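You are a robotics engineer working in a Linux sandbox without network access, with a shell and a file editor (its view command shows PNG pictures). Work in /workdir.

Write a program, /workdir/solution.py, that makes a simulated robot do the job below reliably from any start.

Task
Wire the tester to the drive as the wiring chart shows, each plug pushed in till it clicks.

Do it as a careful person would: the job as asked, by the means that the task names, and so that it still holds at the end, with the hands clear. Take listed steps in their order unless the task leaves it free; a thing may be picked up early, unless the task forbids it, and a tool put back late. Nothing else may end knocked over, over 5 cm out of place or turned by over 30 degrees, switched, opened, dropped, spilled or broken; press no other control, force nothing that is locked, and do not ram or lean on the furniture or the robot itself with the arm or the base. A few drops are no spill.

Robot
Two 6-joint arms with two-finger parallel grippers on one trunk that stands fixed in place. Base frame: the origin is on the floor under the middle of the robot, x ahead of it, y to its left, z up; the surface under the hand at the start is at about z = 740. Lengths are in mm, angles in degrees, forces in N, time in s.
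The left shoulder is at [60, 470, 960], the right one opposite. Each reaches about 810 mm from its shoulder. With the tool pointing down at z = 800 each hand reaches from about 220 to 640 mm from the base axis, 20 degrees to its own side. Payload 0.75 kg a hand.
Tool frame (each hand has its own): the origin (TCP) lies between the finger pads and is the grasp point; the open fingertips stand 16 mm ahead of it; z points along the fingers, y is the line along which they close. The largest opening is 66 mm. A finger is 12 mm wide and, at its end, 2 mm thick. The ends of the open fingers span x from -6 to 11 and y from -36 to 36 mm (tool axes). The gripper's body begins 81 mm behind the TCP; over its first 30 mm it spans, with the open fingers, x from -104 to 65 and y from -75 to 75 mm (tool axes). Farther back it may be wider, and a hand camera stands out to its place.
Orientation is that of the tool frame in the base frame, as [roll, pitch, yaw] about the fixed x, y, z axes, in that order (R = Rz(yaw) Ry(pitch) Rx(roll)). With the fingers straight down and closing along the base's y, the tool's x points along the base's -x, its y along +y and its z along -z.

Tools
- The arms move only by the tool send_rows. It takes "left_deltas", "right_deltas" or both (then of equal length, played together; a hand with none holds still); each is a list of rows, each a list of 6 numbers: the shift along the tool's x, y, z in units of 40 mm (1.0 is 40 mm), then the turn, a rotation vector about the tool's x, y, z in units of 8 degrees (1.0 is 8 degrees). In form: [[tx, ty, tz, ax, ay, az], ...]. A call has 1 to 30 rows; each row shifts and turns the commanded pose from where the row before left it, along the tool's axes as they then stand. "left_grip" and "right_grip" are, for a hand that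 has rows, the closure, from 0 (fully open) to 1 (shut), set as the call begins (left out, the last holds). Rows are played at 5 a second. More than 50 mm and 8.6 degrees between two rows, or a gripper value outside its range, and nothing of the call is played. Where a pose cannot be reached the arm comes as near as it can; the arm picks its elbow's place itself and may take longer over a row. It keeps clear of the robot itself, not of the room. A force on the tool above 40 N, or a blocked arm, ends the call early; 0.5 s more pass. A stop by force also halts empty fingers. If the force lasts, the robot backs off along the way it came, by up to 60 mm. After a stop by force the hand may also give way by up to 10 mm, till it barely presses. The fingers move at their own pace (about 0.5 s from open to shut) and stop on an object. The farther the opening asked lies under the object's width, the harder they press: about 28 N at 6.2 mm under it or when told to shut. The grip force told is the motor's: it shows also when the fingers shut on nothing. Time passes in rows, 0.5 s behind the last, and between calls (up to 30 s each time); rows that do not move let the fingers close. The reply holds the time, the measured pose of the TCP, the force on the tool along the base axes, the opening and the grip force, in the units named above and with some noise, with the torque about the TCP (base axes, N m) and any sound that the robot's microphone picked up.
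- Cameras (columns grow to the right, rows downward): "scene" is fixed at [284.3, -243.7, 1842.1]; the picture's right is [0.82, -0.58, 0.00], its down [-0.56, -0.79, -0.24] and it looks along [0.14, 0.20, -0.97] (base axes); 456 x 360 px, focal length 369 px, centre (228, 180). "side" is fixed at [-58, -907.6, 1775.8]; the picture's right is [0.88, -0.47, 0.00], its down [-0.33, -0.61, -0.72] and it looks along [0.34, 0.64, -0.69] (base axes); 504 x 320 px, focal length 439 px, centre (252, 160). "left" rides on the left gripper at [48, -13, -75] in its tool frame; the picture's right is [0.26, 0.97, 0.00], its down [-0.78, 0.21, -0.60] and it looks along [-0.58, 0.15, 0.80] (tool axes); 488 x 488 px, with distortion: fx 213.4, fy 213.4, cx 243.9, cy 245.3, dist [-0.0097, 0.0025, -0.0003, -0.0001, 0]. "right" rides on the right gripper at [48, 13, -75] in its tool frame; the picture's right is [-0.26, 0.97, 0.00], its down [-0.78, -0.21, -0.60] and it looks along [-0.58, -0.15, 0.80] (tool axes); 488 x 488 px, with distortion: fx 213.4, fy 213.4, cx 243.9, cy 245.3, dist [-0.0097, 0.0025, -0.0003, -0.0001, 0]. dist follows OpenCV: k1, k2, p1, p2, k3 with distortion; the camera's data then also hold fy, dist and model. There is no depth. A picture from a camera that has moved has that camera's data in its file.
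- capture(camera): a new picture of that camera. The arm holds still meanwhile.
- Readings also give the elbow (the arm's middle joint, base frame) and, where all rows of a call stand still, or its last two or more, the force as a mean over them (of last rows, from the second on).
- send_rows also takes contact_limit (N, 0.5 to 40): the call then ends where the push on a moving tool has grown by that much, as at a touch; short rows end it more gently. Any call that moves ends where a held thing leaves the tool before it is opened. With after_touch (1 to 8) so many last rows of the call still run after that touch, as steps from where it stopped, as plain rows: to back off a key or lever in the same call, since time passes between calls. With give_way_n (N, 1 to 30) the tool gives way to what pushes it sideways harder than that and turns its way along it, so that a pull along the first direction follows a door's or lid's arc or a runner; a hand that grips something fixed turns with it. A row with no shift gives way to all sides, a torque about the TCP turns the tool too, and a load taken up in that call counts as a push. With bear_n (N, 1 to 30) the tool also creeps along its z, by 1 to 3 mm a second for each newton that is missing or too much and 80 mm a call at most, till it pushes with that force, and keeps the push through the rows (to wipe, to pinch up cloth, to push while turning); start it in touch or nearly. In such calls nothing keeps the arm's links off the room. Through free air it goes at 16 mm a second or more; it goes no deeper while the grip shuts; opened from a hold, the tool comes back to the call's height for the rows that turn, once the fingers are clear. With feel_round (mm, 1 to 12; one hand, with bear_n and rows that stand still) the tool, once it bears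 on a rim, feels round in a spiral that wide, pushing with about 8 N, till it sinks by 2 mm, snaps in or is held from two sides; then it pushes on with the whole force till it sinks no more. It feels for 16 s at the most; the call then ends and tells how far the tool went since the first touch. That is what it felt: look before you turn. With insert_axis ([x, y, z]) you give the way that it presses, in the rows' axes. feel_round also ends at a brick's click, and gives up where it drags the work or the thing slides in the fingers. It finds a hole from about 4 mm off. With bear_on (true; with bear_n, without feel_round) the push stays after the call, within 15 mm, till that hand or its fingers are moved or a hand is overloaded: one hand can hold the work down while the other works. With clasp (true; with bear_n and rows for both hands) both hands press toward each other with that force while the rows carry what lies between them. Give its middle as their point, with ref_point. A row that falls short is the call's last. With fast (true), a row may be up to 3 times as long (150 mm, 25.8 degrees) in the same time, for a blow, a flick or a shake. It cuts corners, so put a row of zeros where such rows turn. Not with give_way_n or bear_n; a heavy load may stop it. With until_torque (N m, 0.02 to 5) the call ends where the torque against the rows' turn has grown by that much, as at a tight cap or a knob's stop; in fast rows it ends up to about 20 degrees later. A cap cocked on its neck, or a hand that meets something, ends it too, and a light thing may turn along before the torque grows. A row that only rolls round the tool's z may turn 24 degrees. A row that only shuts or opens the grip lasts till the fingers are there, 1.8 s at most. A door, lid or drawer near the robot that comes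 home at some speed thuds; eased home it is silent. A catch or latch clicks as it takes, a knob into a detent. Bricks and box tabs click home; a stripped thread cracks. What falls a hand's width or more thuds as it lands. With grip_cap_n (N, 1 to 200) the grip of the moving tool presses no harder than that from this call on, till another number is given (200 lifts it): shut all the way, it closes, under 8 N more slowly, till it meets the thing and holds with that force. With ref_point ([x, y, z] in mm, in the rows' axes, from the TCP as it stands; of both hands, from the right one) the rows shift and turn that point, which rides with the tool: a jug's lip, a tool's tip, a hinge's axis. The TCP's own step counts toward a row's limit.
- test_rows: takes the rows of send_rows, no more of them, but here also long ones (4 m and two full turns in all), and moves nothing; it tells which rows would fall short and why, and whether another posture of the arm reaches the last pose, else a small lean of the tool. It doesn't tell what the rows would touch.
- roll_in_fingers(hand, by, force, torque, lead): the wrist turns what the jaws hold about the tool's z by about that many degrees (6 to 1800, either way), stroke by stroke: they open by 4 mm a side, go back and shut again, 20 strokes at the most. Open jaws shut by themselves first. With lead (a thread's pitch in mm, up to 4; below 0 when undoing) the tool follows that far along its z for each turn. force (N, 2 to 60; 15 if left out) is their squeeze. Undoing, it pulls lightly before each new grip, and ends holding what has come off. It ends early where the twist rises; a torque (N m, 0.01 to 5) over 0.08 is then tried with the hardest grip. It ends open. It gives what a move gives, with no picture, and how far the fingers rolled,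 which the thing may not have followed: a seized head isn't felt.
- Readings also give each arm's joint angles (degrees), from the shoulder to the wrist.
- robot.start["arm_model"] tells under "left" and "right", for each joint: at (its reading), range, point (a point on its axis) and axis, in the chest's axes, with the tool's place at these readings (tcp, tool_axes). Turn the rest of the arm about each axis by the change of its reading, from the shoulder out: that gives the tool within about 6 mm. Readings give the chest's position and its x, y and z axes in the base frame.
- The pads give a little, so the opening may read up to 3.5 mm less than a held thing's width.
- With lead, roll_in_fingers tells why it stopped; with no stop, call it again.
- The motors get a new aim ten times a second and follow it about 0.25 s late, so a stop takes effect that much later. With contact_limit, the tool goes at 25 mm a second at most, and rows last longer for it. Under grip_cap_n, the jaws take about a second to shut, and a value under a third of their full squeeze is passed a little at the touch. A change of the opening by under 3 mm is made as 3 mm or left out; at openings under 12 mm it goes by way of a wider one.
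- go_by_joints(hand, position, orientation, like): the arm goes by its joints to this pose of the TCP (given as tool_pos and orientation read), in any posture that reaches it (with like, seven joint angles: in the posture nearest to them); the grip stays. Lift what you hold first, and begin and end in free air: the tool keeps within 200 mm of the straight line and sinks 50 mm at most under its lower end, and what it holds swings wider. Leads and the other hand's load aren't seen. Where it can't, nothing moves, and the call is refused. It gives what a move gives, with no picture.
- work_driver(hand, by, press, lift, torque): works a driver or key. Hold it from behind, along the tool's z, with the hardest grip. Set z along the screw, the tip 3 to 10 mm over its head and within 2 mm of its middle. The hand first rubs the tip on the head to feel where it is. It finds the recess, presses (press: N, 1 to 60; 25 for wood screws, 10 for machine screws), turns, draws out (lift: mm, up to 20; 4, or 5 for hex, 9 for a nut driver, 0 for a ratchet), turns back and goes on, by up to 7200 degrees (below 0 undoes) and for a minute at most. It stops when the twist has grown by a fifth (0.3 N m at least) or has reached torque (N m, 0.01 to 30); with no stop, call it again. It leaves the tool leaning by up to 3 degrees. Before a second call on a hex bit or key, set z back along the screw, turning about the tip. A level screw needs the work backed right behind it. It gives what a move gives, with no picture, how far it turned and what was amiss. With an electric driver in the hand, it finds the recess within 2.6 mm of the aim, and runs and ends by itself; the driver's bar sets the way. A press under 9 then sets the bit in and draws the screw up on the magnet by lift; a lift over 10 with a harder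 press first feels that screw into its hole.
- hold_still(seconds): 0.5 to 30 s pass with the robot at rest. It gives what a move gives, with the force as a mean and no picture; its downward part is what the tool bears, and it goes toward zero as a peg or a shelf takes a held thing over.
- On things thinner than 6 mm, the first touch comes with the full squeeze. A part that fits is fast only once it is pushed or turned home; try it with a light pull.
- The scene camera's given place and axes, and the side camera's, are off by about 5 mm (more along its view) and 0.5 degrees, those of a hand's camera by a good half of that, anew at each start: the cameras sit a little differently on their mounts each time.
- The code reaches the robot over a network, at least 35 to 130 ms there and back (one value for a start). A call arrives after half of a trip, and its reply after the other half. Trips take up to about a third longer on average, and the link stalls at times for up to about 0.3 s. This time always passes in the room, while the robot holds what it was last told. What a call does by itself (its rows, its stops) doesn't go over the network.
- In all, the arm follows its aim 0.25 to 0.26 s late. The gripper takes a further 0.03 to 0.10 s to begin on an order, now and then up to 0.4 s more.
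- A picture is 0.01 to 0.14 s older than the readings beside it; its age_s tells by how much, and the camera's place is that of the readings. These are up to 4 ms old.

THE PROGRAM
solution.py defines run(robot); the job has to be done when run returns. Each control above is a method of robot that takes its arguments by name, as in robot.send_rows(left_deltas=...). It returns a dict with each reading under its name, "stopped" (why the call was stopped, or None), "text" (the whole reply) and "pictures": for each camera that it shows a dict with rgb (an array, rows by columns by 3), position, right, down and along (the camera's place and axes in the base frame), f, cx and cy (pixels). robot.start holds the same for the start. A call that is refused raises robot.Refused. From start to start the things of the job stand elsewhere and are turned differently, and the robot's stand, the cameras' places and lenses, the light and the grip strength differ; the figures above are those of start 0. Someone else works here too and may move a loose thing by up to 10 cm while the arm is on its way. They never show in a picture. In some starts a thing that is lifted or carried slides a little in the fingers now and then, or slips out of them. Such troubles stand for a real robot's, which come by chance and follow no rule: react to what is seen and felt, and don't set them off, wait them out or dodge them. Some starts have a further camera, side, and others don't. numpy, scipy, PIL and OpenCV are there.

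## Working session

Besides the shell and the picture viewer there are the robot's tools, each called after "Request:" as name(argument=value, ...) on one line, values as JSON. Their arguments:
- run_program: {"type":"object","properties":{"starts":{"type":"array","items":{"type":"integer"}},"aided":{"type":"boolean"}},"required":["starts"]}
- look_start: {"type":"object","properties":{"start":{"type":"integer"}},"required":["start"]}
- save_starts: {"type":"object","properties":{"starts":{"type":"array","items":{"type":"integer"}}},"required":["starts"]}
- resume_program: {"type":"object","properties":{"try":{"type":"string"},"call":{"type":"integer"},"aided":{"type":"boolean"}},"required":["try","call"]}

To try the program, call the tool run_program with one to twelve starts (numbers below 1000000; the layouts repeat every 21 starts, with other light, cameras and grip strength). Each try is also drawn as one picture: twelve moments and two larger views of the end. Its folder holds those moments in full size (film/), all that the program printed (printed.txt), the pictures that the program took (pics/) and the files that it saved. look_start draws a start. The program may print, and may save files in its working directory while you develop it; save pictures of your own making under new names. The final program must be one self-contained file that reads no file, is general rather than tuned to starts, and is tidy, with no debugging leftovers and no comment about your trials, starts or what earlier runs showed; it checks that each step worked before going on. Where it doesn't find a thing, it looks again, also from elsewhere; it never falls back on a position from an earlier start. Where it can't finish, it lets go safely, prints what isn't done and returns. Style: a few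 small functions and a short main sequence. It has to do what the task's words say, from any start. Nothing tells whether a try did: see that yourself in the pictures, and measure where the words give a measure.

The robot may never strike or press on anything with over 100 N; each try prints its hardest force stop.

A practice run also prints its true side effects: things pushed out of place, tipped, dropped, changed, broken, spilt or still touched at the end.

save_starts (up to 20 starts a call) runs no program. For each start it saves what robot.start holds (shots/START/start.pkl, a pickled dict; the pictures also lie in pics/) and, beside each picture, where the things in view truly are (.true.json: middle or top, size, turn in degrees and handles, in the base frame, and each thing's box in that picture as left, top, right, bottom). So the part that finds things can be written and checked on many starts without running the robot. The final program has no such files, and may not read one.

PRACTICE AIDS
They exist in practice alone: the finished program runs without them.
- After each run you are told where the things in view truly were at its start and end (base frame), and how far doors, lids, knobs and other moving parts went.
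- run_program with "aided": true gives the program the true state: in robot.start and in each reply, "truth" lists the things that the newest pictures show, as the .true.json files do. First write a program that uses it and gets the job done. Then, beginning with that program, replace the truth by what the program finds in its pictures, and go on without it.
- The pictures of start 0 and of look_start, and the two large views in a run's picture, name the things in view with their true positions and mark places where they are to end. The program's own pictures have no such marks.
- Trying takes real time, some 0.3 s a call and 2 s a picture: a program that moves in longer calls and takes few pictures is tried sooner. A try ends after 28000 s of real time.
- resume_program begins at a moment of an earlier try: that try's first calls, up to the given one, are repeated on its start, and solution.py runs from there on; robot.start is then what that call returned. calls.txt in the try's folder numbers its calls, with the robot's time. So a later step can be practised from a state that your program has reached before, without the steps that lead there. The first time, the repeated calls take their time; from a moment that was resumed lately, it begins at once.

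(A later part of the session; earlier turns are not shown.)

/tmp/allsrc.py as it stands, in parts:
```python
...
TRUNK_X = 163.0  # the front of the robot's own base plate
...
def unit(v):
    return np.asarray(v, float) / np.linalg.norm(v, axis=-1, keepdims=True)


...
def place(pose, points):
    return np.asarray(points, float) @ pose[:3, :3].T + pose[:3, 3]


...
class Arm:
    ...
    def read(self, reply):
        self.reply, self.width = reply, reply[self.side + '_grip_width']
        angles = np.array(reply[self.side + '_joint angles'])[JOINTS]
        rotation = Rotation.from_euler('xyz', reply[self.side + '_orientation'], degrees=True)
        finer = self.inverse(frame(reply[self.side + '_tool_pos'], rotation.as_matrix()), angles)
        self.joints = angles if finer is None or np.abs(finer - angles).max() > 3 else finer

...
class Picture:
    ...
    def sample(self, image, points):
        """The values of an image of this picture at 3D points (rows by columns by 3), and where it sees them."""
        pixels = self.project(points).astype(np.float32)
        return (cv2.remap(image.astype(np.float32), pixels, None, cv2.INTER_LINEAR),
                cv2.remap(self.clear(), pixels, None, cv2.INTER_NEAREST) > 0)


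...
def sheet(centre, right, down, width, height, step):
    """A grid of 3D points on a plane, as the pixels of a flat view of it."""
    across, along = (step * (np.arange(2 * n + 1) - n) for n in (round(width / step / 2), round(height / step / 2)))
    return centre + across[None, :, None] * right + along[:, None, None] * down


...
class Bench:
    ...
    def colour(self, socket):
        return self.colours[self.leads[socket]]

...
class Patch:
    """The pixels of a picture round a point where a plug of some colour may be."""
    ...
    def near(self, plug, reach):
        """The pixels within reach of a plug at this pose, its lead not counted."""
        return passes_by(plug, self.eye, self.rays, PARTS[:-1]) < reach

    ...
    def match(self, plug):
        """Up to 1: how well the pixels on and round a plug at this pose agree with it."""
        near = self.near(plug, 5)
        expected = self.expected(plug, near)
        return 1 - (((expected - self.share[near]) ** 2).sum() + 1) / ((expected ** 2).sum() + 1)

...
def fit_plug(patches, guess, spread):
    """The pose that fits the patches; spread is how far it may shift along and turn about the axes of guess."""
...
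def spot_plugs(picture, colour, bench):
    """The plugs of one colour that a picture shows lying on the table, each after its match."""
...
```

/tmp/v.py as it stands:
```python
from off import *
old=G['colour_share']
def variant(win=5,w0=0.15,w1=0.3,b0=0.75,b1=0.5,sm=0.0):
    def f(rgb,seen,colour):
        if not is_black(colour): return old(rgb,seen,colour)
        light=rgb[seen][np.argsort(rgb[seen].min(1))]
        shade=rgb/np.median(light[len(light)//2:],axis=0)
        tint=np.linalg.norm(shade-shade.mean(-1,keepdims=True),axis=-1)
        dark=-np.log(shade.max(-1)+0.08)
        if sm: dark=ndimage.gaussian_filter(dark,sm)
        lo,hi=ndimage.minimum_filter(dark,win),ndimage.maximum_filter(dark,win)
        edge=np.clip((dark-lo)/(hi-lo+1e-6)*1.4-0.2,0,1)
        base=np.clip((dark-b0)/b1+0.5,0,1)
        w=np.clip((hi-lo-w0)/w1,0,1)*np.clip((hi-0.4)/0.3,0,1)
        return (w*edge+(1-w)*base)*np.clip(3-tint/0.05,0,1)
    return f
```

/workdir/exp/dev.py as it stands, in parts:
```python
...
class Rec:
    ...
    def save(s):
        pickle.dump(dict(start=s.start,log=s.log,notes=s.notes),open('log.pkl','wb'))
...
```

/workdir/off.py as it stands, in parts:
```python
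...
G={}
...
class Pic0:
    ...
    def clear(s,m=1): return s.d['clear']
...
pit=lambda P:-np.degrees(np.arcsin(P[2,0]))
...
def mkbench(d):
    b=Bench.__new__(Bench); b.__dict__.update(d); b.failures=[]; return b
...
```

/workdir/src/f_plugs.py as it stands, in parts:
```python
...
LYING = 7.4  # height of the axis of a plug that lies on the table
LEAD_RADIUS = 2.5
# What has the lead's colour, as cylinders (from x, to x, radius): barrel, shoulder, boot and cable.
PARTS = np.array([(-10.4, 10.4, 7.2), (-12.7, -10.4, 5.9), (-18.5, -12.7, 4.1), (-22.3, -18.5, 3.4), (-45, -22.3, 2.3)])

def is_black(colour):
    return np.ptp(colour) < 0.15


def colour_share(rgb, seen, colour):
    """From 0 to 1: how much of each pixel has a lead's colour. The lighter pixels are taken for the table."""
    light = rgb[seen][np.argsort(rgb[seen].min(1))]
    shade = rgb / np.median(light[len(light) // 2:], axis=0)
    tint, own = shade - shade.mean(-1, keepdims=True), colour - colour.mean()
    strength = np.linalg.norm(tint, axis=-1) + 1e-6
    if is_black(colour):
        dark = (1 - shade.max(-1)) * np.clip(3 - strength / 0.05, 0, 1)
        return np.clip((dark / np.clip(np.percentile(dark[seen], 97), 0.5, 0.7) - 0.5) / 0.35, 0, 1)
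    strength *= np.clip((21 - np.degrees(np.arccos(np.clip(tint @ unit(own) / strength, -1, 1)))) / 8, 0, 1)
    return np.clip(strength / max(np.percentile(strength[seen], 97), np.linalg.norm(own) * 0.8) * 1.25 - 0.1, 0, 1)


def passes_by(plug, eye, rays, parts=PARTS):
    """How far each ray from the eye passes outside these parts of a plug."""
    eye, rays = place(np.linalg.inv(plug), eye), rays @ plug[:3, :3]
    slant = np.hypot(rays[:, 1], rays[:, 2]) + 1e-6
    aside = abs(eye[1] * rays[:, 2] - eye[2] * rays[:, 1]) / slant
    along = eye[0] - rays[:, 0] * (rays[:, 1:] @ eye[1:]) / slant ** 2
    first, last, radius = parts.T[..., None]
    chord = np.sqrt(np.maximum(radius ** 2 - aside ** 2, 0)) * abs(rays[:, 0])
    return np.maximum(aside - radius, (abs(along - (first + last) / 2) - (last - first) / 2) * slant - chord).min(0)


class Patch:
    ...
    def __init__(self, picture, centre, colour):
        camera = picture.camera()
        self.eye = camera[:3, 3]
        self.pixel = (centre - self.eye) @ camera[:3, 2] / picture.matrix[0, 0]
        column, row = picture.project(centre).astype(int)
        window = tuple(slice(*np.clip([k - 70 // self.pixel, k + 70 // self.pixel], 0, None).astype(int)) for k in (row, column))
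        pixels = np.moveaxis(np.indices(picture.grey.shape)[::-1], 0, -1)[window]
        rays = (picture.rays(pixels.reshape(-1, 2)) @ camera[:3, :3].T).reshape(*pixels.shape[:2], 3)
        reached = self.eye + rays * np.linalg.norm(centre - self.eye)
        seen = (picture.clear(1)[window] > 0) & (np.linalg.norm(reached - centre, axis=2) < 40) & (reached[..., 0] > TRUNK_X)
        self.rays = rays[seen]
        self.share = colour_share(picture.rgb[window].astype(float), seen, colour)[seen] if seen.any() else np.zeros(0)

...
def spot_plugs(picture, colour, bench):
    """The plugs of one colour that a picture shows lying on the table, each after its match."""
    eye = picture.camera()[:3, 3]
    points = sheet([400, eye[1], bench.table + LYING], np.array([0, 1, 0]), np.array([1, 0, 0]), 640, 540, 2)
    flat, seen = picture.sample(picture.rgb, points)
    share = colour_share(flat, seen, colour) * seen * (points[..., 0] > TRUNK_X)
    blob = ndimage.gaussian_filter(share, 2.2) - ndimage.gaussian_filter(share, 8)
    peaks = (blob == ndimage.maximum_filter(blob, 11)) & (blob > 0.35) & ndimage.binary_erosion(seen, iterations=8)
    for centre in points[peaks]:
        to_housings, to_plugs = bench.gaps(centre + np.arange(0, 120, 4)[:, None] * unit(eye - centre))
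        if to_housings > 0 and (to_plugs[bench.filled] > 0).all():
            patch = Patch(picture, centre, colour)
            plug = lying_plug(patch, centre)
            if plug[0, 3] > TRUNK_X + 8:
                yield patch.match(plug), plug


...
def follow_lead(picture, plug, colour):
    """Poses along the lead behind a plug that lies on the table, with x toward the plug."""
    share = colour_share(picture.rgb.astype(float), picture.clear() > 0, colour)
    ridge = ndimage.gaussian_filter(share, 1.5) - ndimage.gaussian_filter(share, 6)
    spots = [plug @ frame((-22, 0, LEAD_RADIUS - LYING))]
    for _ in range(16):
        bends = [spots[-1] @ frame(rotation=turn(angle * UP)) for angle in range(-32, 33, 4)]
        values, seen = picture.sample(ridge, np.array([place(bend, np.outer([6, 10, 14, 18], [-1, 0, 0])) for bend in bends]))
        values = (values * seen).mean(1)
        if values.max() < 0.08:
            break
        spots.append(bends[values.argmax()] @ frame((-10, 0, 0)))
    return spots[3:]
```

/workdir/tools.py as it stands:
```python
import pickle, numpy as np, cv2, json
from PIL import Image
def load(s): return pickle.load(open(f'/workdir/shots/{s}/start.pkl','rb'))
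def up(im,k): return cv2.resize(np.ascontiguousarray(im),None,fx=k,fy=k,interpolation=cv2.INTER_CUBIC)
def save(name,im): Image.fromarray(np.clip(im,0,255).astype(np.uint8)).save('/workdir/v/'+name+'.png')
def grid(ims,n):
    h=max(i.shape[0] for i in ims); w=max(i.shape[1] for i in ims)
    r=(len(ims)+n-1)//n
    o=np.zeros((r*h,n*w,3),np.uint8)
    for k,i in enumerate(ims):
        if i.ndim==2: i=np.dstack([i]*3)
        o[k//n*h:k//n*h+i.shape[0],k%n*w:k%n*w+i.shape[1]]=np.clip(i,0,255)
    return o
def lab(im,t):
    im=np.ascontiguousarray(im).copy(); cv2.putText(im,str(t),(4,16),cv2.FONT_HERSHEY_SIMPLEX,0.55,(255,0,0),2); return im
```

```bash
cd /workdir && cat > /tmp/a.py <<'E'
exec(open('/tmp/v.py').read())
S=pickle.load(open('set21.pkl','rb'))
V=[old,variant(7,0.3,0.3,sm=0.6),variant(5,0.3,0.3,sm=0.5)]
for o in S['over']:
    b=mkbench(o['bench'])
    if b.filled.sum() not in (0,6,7): continue
    T=[np.array(t['centre']) for d in o['pics'] for t in d['truth'] if t['name']=='black plug' and t['centre'][2]<770]
    U=[]
    for t in T:
        if all(np.linalg.norm(t-u)>10 for u in U): U.append(t)
    line_=f"{o['run'][4:]:8s} {b.filled.sum()} {[u[:2].astype(int).tolist() for u in U]}"
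    for v in V:
        G['colour_share']=v
        C=[c for d in o['pics'] for c in spot_plugs(Pic0(d),b.colours[2],b)]
        tm=[[round(m,2) for m,P in C if np.linalg.norm(place(P,(5.2,0,0))[:2]-u[:2])<9] for u in U]
        fa=sorted([(round(m,2),P[:2,3].astype(int).tolist()) for m,P in C if all(np.linalg.norm(place(P,(5.2,0,0))[:2]-u[:2])>=9 for u in U)],reverse=True)[:2]
        line_+=f"\n      {[[float(x) for x in sorted(t,reverse=True)] for t in tm]} false {[(float(a),c) for a,c in fa]}"
    print(line_,flush=True)
E
time OMP_NUM_THREADS=1 ./py /tmp/a.py
```

```text
start0   0 [[239, 327], [233, -288]]
      [[0.91, 0.9], [0.84, 0.82]] false [(0.49, [193, 235]), (0.48, [237, -245])]
      [[0.82, 0.82, 0.79, 0.77], [0.86, 0.76]] false [(0.57, [245, -296]), (0.53, [238, -243])]
      [[0.82, 0.82, 0.81, 0.66], [0.9, 0.77]] false [(0.49, [244, -297]), (0.17, [174, 51])]
start0   7 [[239, 327], [233, -288]]
      [[0.96, 0.95, 0.94], [0.95, 0.86]] false [(0.75, [194, -382]), (0.51, [558, -317])]
      [[0.88, 0.88, 0.86, 0.81, 0.77], [0.95, 0.82]] false [(0.78, [195, -382]), (0.68, [184, 21])]
      [[0.85, 0.85, 0.84, 0.82, 0.76], [0.96, 0.8]] false [(0.8, [196, -382]), (0.68, [183, 20])]
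start1   0 [[208, 79], [242, -535]]
      [[0.79], [0.91]] false [(0.69, [580, -151]), (0.5, [483, 26])]
      [[0.68, 0.64], [0.77, 0.66]] false [(0.43, [212, -59]), (0.41, [213, -111])]
      [[0.67, 0.65], [0.62]] false [(0.16, [490, 16]), (0.11, [492, 12])]
start1   6 [[208, 79], [242, -535]]
      [[0.72], [0.97, 0.92]] false [(0.58, [464, -42]), (0.52, [465, -68])]
      [[0.68, 0.61, 0.45], [0.88, 0.87, 0.82, 0.82]] false [(0.51, [478, -43]), (0.5, [463, -42])]
      [[0.69, 0.65, 0.65], [0.89, 0.87, 0.65]] false [(0.37, [461, -43])]
start6   0 [[208, 274], [202, -341]]
      [[0.86, 0.82], [0.85]] false [(0.52, [216, 221]), (0.5, [209, -275])]
      [[0.82, 0.81, 0.79, 0.79], [0.92]] false [(0.47, [216, 236]), (0.47, [214, -34])]
      [[0.83, 0.82], [0.93]] false []
start6   7 [[208, 274], [202, -341]]
      [[0.82, 0.75], [0.88, 0.87]] false [(0.66, [206, -319]), (0.55, [206, -301])]
      [[0.86, 0.81, 0.8], [0.94, 0.85]] false [(0.69, [171, 350]), (0.67, [171, 203])]
      [[0.87, 0.82], [0.96, 0.85]] false [(0.63, [171, 210]), (0.63, [171, 196])]
start9   0 [[204, 394], [262, -218]]
      [[0.7], [0.92]] false [(0.87, [210, 379]), (0.74, [489, -232])]
      [[0.83, 0.83], [0.82]] false [(0.56, [486, -225]), (0.56, [214, 345])]
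      [[0.88], [0.83]] false [(0.21, [272, -812]), (0.2, [343, -288])]
start9   6 [[257, -216]]
      [[0.92]] false [(0.42, [278, 169]), (0.4, [361, 173])]
      [[0.86]] false [(0.66, [251, -188]), (0.54, [233, 103])]
      [[0.83]] false [(0.21, [228, -801])]
start16  0 [[380, 316], [181, -239]]
      [[0.96], []] false [(0.49, [250, 151]), (0.37, [338, 143])]
      [[0.9, 0.9], [0.59]] false [(0.53, [308, -27]), (0.5, [290, -46])]
      [[0.88, 0.88], [0.65]] false [(0.43, [286, -60]), (0.26, [247, 152])]
start16  0 [[380, 316], [181, -239]]
      [[0.95], []] false [(0.68, [577, -45]), (0.36, [338, 93])]
      [[0.89, 0.89], [0.62]] false [(0.57, [174, -234]), (0.48, [288, -57])]
      [[0.85, 0.84], [0.65, 0.63, 0.61, 0.33]] false []
start16  6 [[383, 316], [177, -243]]
      [[0.96], []] false [(0.52, [189, -160]), (0.46, [506, -301])]
      [[0.93, 0.93], [0.71]] false [(0.46, [320, 15]), (0.42, [242, 151])]
      [[0.9, 0.9], [0.73]] false [(0.46, [175, -217]), (0.19, [239, 152])]
start19  0 [[229, 323], [181, -290]]
      [[0.95, 0.92], []] false [(0.46, [208, -108]), (0.44, [204, -159])]
      [[0.8, 0.8, 0.78, 0.77], []] false [(0.46, [173, -293])]
      [[0.78, 0.77, 0.77, 0.75], [0.73, 0.41]] false []
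start19  7 [[229, 323], [181, -290]]
      [[0.94, 0.93, 0.93], [0.54, 0.23, -0.05]] false [(0.45, [506, -331]), (0.44, [232, 262])]
      [[0.84, 0.83, 0.83, 0.81, 0.78], []] false [(0.66, [171, 327]), (0.62, [186, -276])]
      [[0.82, 0.79, 0.79, 0.78], [0.32]] false [(0.7, [235, 311]), (0.61, [171, 320])]
real	1m34.428s
user	1m33.853s
sys	0m0.520s
```

```bash
cd /workdir && rm -f v/a.png; cat > /tmp/a.py <<'E'
exec(open('/tmp/v.py').read())
S=pickle.load(open('set21.pkl','rb'))
G['colour_share']=variant(5,0.3,0.3,sm=0.5)
ims=[]
for k,c in [(3,(195,-382)),(3,(183,20)),(23,(181,-290)),(20,(181,-290)),(16,(181,-239)),(23,(235,311)),(4,(208,79))]:
    o=S['over'][k]; b=mkbench(o['bench']); c=np.array([*c,b.table+7.4]); row=[]
    for d in o['pics']:
        p=Pic0(d)
        pts=sheet(c,np.array([0,1,0]),np.array([1,0,0]),110,80,0.5)
        f,s=p.sample(p.rgb,pts)
        if s[80,110]:
            row.append((np.linalg.norm(d['cam'][:3,3]-c),lab(f.clip(0,255).astype(np.uint8)*s[...,None],f"{o['run'][9:]} {np.linalg.norm(d['cam'][:3,3]-c):.0f}")))
    row=[r[1] for r in sorted(row,key=lambda r:r[0])][:4]
    ims+=row+[np.zeros_like(row[0])]*(4-len(row))
save('a',grid(ims,4))
E
time OMP_NUM_THREADS=1 ./py /tmp/a.py
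```

```text
real	0m0.786s
user	0m0.525s
sys	0m0.236s
```

View /workdir/v/a.png

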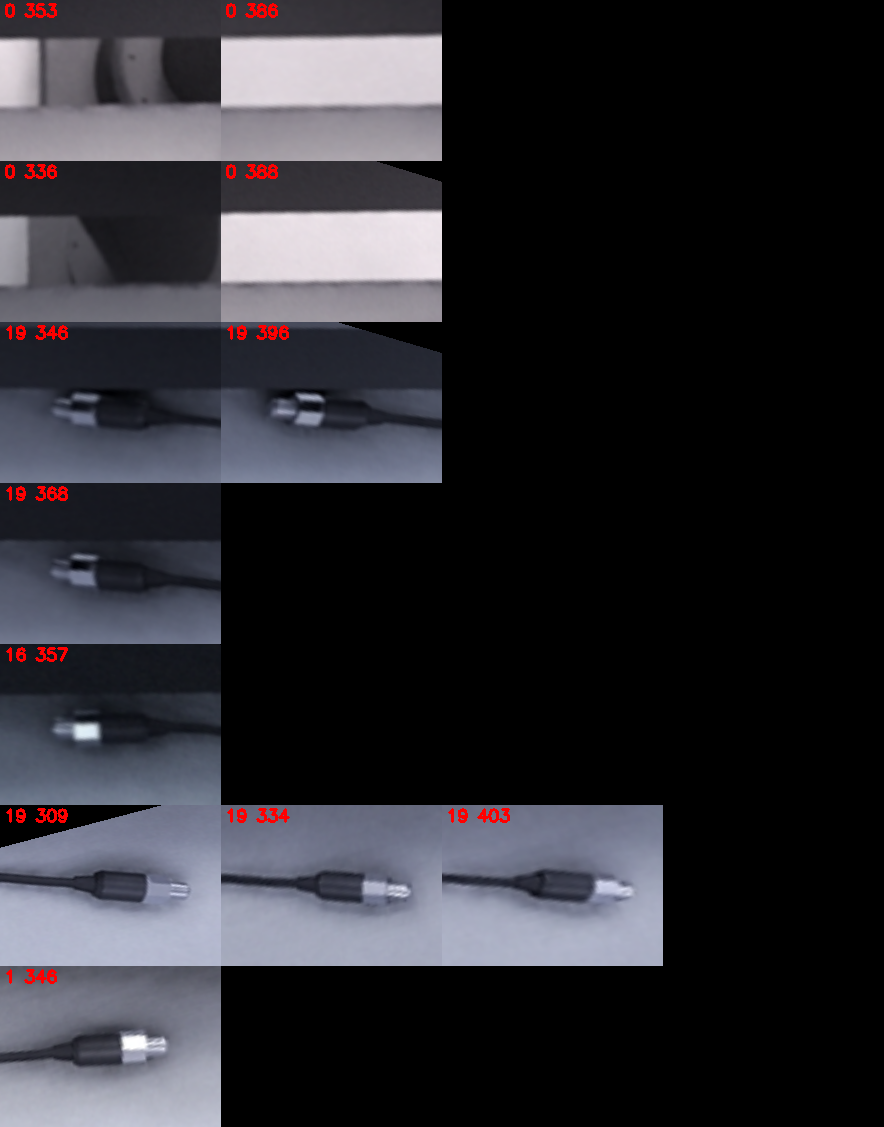

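```bash
cd /workdir && cat > /tmp/a.py <<'E'
exec(open('/tmp/v.py').read())
S=pickle.load(open('set21.pkl','rb'))
H=[h for h in S['hover'] if h['lead']==2]
Z=[s for s in S['sight'] if s['lead']==2 and s['first']]
V=[old,variant(5,0.3,0.3,sm=0.5),variant(5,0.3,0.3,0.6,0.5,sm=0.5),variant(5,0.3,0.3,0.6,0.4,sm=0.5),variant(7,0.3,0.3,0.6,0.5,sm=0.5)]
hl=lambda H:np.array([H[0,3],H[2,3],np.degrees(np.arctan2(H[2,0],-H[0,0]))])
for v in V:
    G['colour_share']=v; R=[]
    for h in H:
        ps=[Patch(Pic0(d),h['plug'][:3,3],h['colour']) for d in h['pics']]
        P=fit_plug(ps[:1],h['start'],[5,5,0,0,0,8]); P=fit_plug(ps,P,[3,3,1,0,2,5])
        fill=[p.share[p.near(P,0)].mean() for p in ps]
        R.append([P[2,3]-h['table'],pit(P),ps[0].match(P),ps[1].match(P),*fill])
    R=np.array(R); print('hover mean',R.mean(0),'sd',R.std(0),'min',R.min(0))
    R=[]
    for s in Z:
        T=s['pic']['tool']; p=Patch(Pic0(s['pic']),place(T,s['hold'][:3,3]),s['colour'])
        P=fit_plug([p],T@s['hold'],[1.5,0.5,0.5,0,1,0.3]); Sn=np.linalg.inv(T)@P
        R.append([*(hl(Sn)-hl(s['hold'])),Sn[1,3],p.match(P)])
    R=np.array(R); print('   sight mean',R.mean(0),'sd',R.std(0),'min',R.min(0),len(R))
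E
time OMP_NUM_THREADS=1 ./py /tmp/a.py
```

```text
hover mean [ 5.72 -1.52  0.67  0.77  0.98  0.96] sd [1.88 1.53 0.18 0.17 0.02 0.03] min [ 1.6  -3.92  0.33  0.41  0.92  0.9 ]
   sight mean [-1.32  0.15 -0.54  0.23  0.92] sd [1.34 0.23 0.67 0.41 0.04] min [-3.79 -0.16 -1.54 -0.46  0.85] 12
hover mean [ 6.09 -1.04  0.82  0.81  0.79  0.76] sd [1.28 1.27 0.04 0.1  0.09 0.11] min [ 3.39 -2.46  0.76  0.62  0.61  0.62]
   sight mean [-1.39  0.2  -0.36  0.34  0.83] sd [1.33 0.27 0.4  0.46 0.06] min [-3.98 -0.2  -1.12 -0.41  0.77] 12
hover mean [ 6.45 -1.12  0.81  0.81  0.87  0.83] sd [0.89 1.24 0.06 0.12 0.05 0.06] min [ 5.11 -2.73  0.66  0.54  0.76  0.74]
   sight mean [-1.41  0.2  -0.37  0.34  0.88] sd [1.33 0.27 0.39 0.46 0.05] min [-3.98 -0.21 -1.12 -0.4   0.81] 12
hover mean [ 6.47 -0.97  0.81  0.81  0.87  0.84] sd [0.89 1.29 0.06 0.12 0.05 0.06] min [ 5.07 -2.72  0.65  0.53  0.77  0.74]
   sight mean [-1.41  0.2  -0.37  0.34  0.88] sd [1.33 0.27 0.39 0.46 0.05] min [-3.98 -0.21 -1.12 -0.4   0.81] 12
hover mean [ 6.33 -1.74  0.8   0.8   0.83  0.78] sd [0.93 1.26 0.04 0.1  0.06 0.07] min [ 4.73 -3.51  0.71  0.59  0.71  0.69]
   sight mean [-1.42  0.19 -0.43  0.35  0.84] sd [1.31 0.28 0.37 0.47 0.05] min [-3.98 -0.23 -1.16 -0.43  0.77] 12
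real	0m14.415s
user	0m13.687s
sys	0m0.664s
```

```bash
cd /workdir && python3 - <<'E'
p='src/f_plugs.py'; s=open(p).read()
a=s.index('def colour_share'); b=s.index('def passes_by')
s=s[:a]+'''def blackness(shade):
    """From 0 to 1: how dark each pixel is; at a sharp edge, between its two sides, so that shadows count little."""
    dark = ndimage.gaussian_filter(-np.log(shade + 0.08), 0.5)
    least, most = ndimage.minimum_filter(dark, 5), ndimage.maximum_filter(dark, 5)
    sharp = np.clip((most - least) / 0.3 - 1, 0, 1) * np.clip((most - 0.4) / 0.3, 0, 1)
    return (sharp * np.clip((dark - least) / (most - least + 1e-6) * 1.4 - 0.2, 0, 1)
            + (1 - sharp) * np.clip(2 * dark - 0.7, 0, 1))


def colour_share(rgb, seen, colour):
    """From 0 to 1: how much of each pixel has a lead's colour. The lighter pixels are taken for the table."""
    light = rgb[seen][np.argsort(rgb[seen].min(1))]
    shade = np.maximum(rgb, 0) / (np.median(light[len(light) // 2:], axis=0) + 1e-6)
    tint, own = shade - shade.mean(-1, keepdims=True), colour - colour.mean()
    strength = np.linalg.norm(tint, axis=-1) + 1e-6
    if is_black(colour):
        return blackness(shade.max(-1)) * np.clip(3 - strength / 0.05, 0, 1)
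    strength *= np.clip((21 - np.degrees(np.arccos(np.clip(tint @ unit(own) / strength, -1, 1)))) / 8, 0, 1)
    return np.clip(strength / max(np.percentile(strength[seen], 97), np.linalg.norm(own) * 0.8) * 1.25 - 0.1, 0, 1)


'''+s[b:]
open(p,'w').write(s)
E
cat > /tmp/a.py <<'E'
from off import *
S=pickle.load(open('set21.pkl','rb'))
for o in S['over']:
    b=mkbench(o['bench'])
    T=[np.array(t['centre']) for d in o['pics'] for t in d['truth'] if t['name']=='black plug' and t['centre'][2]<770]
    U=[]
    for t in T:
        if all(np.linalg.norm(t-u)>10 for u in U): U.append(t)
    line_=f"{o['run'][4:]:8s} {b.filled.sum()} {[u[:2].astype(int).tolist() for u in U]}"
    C=[c for d in o['pics'] for c in spot_plugs(Pic0(d),b.colours[2],b)]
    tm=[[round(m,2) for m,P in C if np.linalg.norm(place(P,(5.2,0,0))[:2]-u[:2])<9] for u in U]
    fa=sorted([(round(m,2),P[:2,3].astype(int).tolist()) for m,P in C if all(np.linalg.norm(place(P,(5.2,0,0))[:2]-u[:2])>=9 for u in U)],reverse=True)[:2]
    line_+=f" {[[float(x) for x in sorted(t,reverse=True)[:2]] for t in tm]} false {[(float(a),c) for a,c in fa]} n {len(C)}"
    print(line_,flush=True)
E
time OMP_NUM_THREADS=1 ./py /tmp/a.py
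```

```text
start0   0 [[239, 327], [233, -288]] [[0.91, 0.9], [0.91, 0.83]] false [(0.53, [243, -290]), (0.04, [187, -127])] n 9
start0   1 [[239, 327], [233, -288]] [[0.94, 0.92], [0.96, 0.89]] false [(0.71, [197, -353]), (0.43, [193, 282])] n 16
start0   2 [[239, 327], [233, -288]] [[0.91], [0.95, 0.82]] false [(0.6, [199, -411]), (0.27, [191, 214])] n 10
start0   7 [[239, 327], [233, -288]] [[0.94, 0.94], [0.98, 0.87]] false [(0.75, [195, -382]), (0.48, [183, -125])] n 17
start1   0 [[208, 79], [242, -535]] [[0.82], [0.85]] false [(0.17, [490, 16]), (0.1, [492, 10])] n 4
start1   1 [[208, 79], [242, -535]] [[0.85, 0.84], [0.92, 0.92]] false [(0.2, [486, -28])] n 6
start1   2 [[208, 79], [242, -535]] [[0.84], [0.92, 0.86]] false [(0.46, [513, -150]), (0.28, [202, 97])] n 5
start1   6 [[208, 79], [242, -535]] [[0.76, 0.75], [0.93, 0.87]] false [] n 5
start6   0 [[208, 274], [202, -341]] [[0.9, 0.87], [0.96]] false [] n 3
start6   1 [[208, 274], [202, -341]] [[0.89, 0.88], [0.95, 0.91]] false [(0.37, [411, 124])] n 5
start6   2 [[208, 274], [202, -341]] [[0.89], [0.95, 0.87]] false [(0.32, [410, 119])] n 4
start6   7 [[208, 274], [202, -341]] [[0.88, 0.84], [0.96, 0.88]] false [(0.17, [286, 225])] n 5
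start9   0 [[204, 394], [262, -218]] [[0.91], [0.9]] false [(0.22, [343, -288]), (0.21, [272, -811])] n 4
start9   1 [[204, 394], [262, -218]] [[0.93, 0.92], [0.94, 0.82]] false [] n 4
start9   2 [[204, 394], [262, -218]] [[0.93], [0.9]] false [(0.38, [472, -225]), (0.3, [346, -290])] n 5
start9   6 [[257, -216]] [[0.91]] false [(0.21, [228, -801])] n 2
start16  0 [[380, 316], [181, -239]] [[0.96], []] false [(0.53, [171, -235]), (0.43, [286, -60])] n 4
start16  0 [[380, 316], [181, -239]] [[0.94, 0.94], [0.6, 0.17]] false [(0.6, [171, -248]), (0.24, [366, -480])] n 6
start16  1 [[380, 316], [181, -239]] [[0.96, 0.91], []] false [] n 2
start16  6 [[383, 316], [177, -243]] [[0.96], [0.64]] false [(0.25, [241, 151])] n 3
start19  0 [[229, 323], [181, -290]] [[0.86, 0.86], [0.4]] false [] n 3
start19  1 [[229, 323], [181, -290]] [[0.9, 0.88], [0.59, 0.56]] false [(0.3, [579, -49])] n 5
start19  2 [[229, 323], [181, -290]] [[0.83], []] false [(0.2, [342, -462])] n 2
start19  7 [[229, 323], [181, -290]] [[0.92, 0.89], []] false [(0.41, [232, 264])] n 5
real	0m49.887s
user	0m49.311s
sys	0m0.255s
```

```bash
cd /workdir && python3 - <<'E'
p='src/f_plugs.py'; s=open(p).read()
s=s.replace('''def blackness(shade):
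    """From 0 to 1: how dark each pixel is; at a sharp edge, between its two sides, so that shadows count little."""
    dark = ndimage.gaussian_filter(-np.log(shade + 0.08), 0.5)
''','''def blackness(shade, seen, pixel):
    """From 0 to 1: how much darker each pixel is than the table near it. Soft-edged shadows count little."""
    shade = ndimage.gaussian_filter(shade, 0.5)
    table = ndimage.grey_closing(np.where(seen, shade, 1), int(CW / pixel))
    dark = -np.log(shade / np.clip(table, CLO, 1) + 0.08)
''').replace("np.clip(2 * dark - 0.7, 0, 1))","np.clip(2 * dark - CB, 0, 1))")
s=s.replace("def colour_share(rgb, seen, colour):","def colour_share(rgb, seen, pixel, colour):").replace("blackness(shade.max(-1))","blackness(shade.max(-1), seen, pixel)")
s=s.replace("colour_share(picture.rgb[window].astype(float), seen, colour)","colour_share(picture.rgb[window], seen, self.pixel, colour)")
s=s.replace("colour_share(flat, seen, colour) * seen * (points[..., 0] > TRUNK_X)","colour_share(flat, seen, 2, colour) * seen")
s=s.replace("    flat, seen = picture.sample(picture.rgb, points)\n    share","    flat, seen = picture.sample(picture.rgb, points)\n    within = ndimage.binary_erosion(seen, iterations=8)\n    seen &= points[..., 0] > TRUNK_X\n    share")
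s=s.replace("& ndimage.binary_erosion(seen, iterations=8)\n    for","& within\n    for")
s=s.replace("colour_share(picture.rgb.astype(float), picture.clear() > 0, colour)","colour_share(picture.rgb, picture.clear() > 0, 1, colour)")
s=s.replace("LEAD_RADIUS = 2.5\n","LEAD_RADIUS = 2.5\nCW,CLO,CB=28,0.3,0.7\n")
open(p,'w').write(s)
E
cat > /tmp/ev.py <<'E'
from off import *
S=pickle.load(open('set21.pkl','rb'))
H=[h for h in S['hover'] if h['lead']==2]
Z=[s for s in S['sight'] if s['lead']==2 and s['first']]
hl=lambda H:np.array([H[0,3],H[2,3],np.degrees(np.arctan2(H[2,0],-H[0,0]))])
def close():
    R=[]
    for h in H:
        ps=[Patch(Pic0(d),h['plug'][:3,3],h['colour']) for d in h['pics']]
        P=fit_plug(ps[:1],h['start'],[5,5,0,0,0,8]); P=fit_plug(ps,P,[3,3,1,0,2,5])
        fill=[p.share[p.near(P,0)].mean() for p in ps]
        R.append([P[2,3]-h['table'],pit(P),ps[0].match(P),ps[1].match(P),*fill])
    R=np.array(R); print('hover mean',R.mean(0),'sd',R.std(0),'min',R.min(0))
    R=[]
    for s in Z:
        T=s['pic']['tool']; p=Patch(Pic0(s['pic']),place(T,s['hold'][:3,3]),s['colour'])
        P=fit_plug([p],T@s['hold'],[1.5,0.5,0.5,0,1,0.3]); Sn=np.linalg.inv(T)@P
        R.append([*(hl(Sn)-hl(s['hold'])),Sn[1,3],p.match(P)])
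    R=np.array(R); print('   sight mean',R.mean(0),'sd',R.std(0),'min',R.min(0),len(R))
def over():
  tt=[];ff=[]
  for o in S['over']:
    b=mkbench(o['bench'])
    T=[np.array(t['centre']) for d in o['pics'] for t in d['truth'] if t['name']=='black plug' and t['centre'][2]<770]
    U=[]
    for t in T:
        if all(np.linalg.norm(t-u)>10 for u in U): U.append(t)
    C=[c for d in o['pics'] for c in spot_plugs(Pic0(d),b.colours[2],b)]
    tt+=[max([m for m,P in C if np.linalg.norm(place(P,(5.2,0,0))[:2]-u[:2])<9],default=0) for u in U]
    ff+=[(round(float(m),2),*P[:2,3].astype(int).tolist()) for m,P in C if m>0.4 and all(np.linalg.norm(place(P,(5.2,0,0))[:2]-u[:2])>=9 for u in U)]
  print('  true',np.sort(tt)[:14],np.median(tt)); print('  false',sorted(ff)[::-1],flush=True)
E
cat > /tmp/a.py <<'E'
exec(open('/tmp/ev.py').read())
for v in eval(sys.argv[1]):
    G['CW'],G['CLO'],G['CB']=v; print(v); close(); over()
E
export OMP_NUM_THREADS=1; ./py /tmp/a.py '[(28,0.3,0.7),(28,0.3,0.4)]' > /tmp/o1 2>&1 & ./py /tmp/a.py '[(22,0.3,0.4),(36,0.3,0.6)]' > /tmp/o2 2>&1; wait; cat /tmp/o1 /tmp/o2
```

```text
(28, 0.3, 0.7)
hover mean [ 6.12 -1.48  0.79  0.82  0.76  0.77] sd [1.13 1.24 0.09 0.09 0.15 0.11] min [ 4.14 -3.58  0.6   0.66  0.47  0.57]
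   sight mean [-1.41  0.21 -0.36  0.34  0.88] sd [1.33 0.26 0.39 0.46 0.05] min [-3.99 -0.19 -1.1  -0.4   0.81] 12
  true [0.   0.   0.   0.   0.   0.   0.   0.   0.   0.   0.   0.   0.   0.45] 0.7806481582644063
  false [(0.76, 196, -383), (0.75, 211, 379), (0.73, 212, 377), (0.71, 211, 380), (0.71, 210, 375), (0.68, 550, -314), (0.68, 178, -224), (0.67, 215, 261), (0.66, 238, 311), (0.64, 237, 309), (0.64, 234, 308), (0.64, 211, 61), (0.63, 488, -225), (0.63, 234, 310), (0.63, 214, 260), (0.63, 210, 64), (0.63, 201, -372), (0.62, 215, 258), (0.62, 178, -227), (0.62, 172, -238), (0.61, 235, 307), (0.61, 210, 61), (0.6, 236, 308), (0.6, 234, 303), (0.57, 244, -298), (0.56, 235, 303), (0.56, 197, -354), (0.48, 182, -221), (0.46, 201, -172), (0.45, 200, -412), (0.43, 179, -217), (0.42, 462, -43), (0.42, 286, -60)]
(28, 0.3, 0.4)
hover mean [ 6.38 -1.46  0.8   0.81  0.83  0.83] sd [0.98 1.61 0.06 0.11 0.1  0.07] min [ 4.52 -3.94  0.66  0.6   0.59  0.7 ]
   sight mean [-1.42  0.2  -0.39  0.35  0.91] sd [1.32 0.27 0.39 0.46 0.04] min [-3.99 -0.19 -1.13 -0.4   0.85] 12
  true [0.   0.   0.   0.   0.   0.   0.   0.51 0.64 0.76 0.78 0.81 0.82 0.85] 0.8974157724770149
  false [(0.76, 195, -383), (0.67, 235, 311), (0.66, 198, -374), (0.63, 197, -354), (0.63, 178, -227), (0.57, 198, 232), (0.55, 244, -293), (0.52, 200, -412), (0.51, 198, 299), (0.5, 182, -217), (0.49, 479, -44), (0.49, 181, -212), (0.46, 471, -226), (0.46, 201, -172), (0.43, 286, -60), (0.43, 249, 151), (0.42, 244, 151), (0.41, 465, -224)]
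(22, 0.3, 0.4)
hover mean [ 5.98 -1.42  0.81  0.84  0.78  0.81] sd [1.31 1.36 0.05 0.09 0.11 0.08] min [ 3.18 -3.72  0.71  0.67  0.58  0.63]
   sight mean [-1.42  0.2  -0.38  0.34  0.91] sd [1.32 0.27 0.39 0.46 0.04] min [-3.99 -0.19 -1.13 -0.4   0.85] 12
  true [0.   0.   0.   0.   0.   0.   0.   0.   0.   0.   0.   0.   0.   0.74] 0.8095241710941474
  false [(0.76, 491, -223), (0.75, 195, -383), (0.74, 211, 376), (0.7, 210, 373), (0.69, 215, 261), (0.68, 238, 312), (0.67, 211, 375), (0.66, 212, 376), (0.64, 214, 258), (0.63, 197, -354), (0.62, 237, 308), (0.62, 210, 61), (0.61, 210, 58), (0.6, 234, 303), (0.6, 215, 256), (0.6, 210, 61), (0.59, 245, -298), (0.59, 235, 304), (0.5, 199, -412), (0.49, 201, -376), (0.42, 286, -60), (0.41, 249, 151), (0.4, 243, 151)]
(36, 0.3, 0.6)
hover mean [ 6.42 -1.12  0.81  0.82  0.85  0.83] sd [0.76 1.33 0.05 0.1  0.08 0.07] min [ 5.33 -2.43  0.72  0.63  0.62  0.68]
   sight mean [-1.42  0.21 -0.37  0.34  0.89] sd [1.33 0.27 0.39 0.46 0.04] min [-3.99 -0.19 -1.11 -0.4   0.83] 12
  true [0.   0.49 0.51 0.6  0.63 0.63 0.64 0.65 0.67 0.75 0.76 0.78 0.81 0.83] 0.8949367408349053
  false [(0.79, 195, -383), (0.78, 181, -57), (0.76, 196, 297), (0.72, 199, -368), (0.68, 488, -225), (0.68, 198, 228), (0.63, 197, -354), (0.62, 200, -170), (0.6, 197, -321), (0.59, 202, -138), (0.58, 235, 304), (0.54, 242, -289), (0.51, 200, -412), (0.51, 184, -272), (0.43, 286, -60)]
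```

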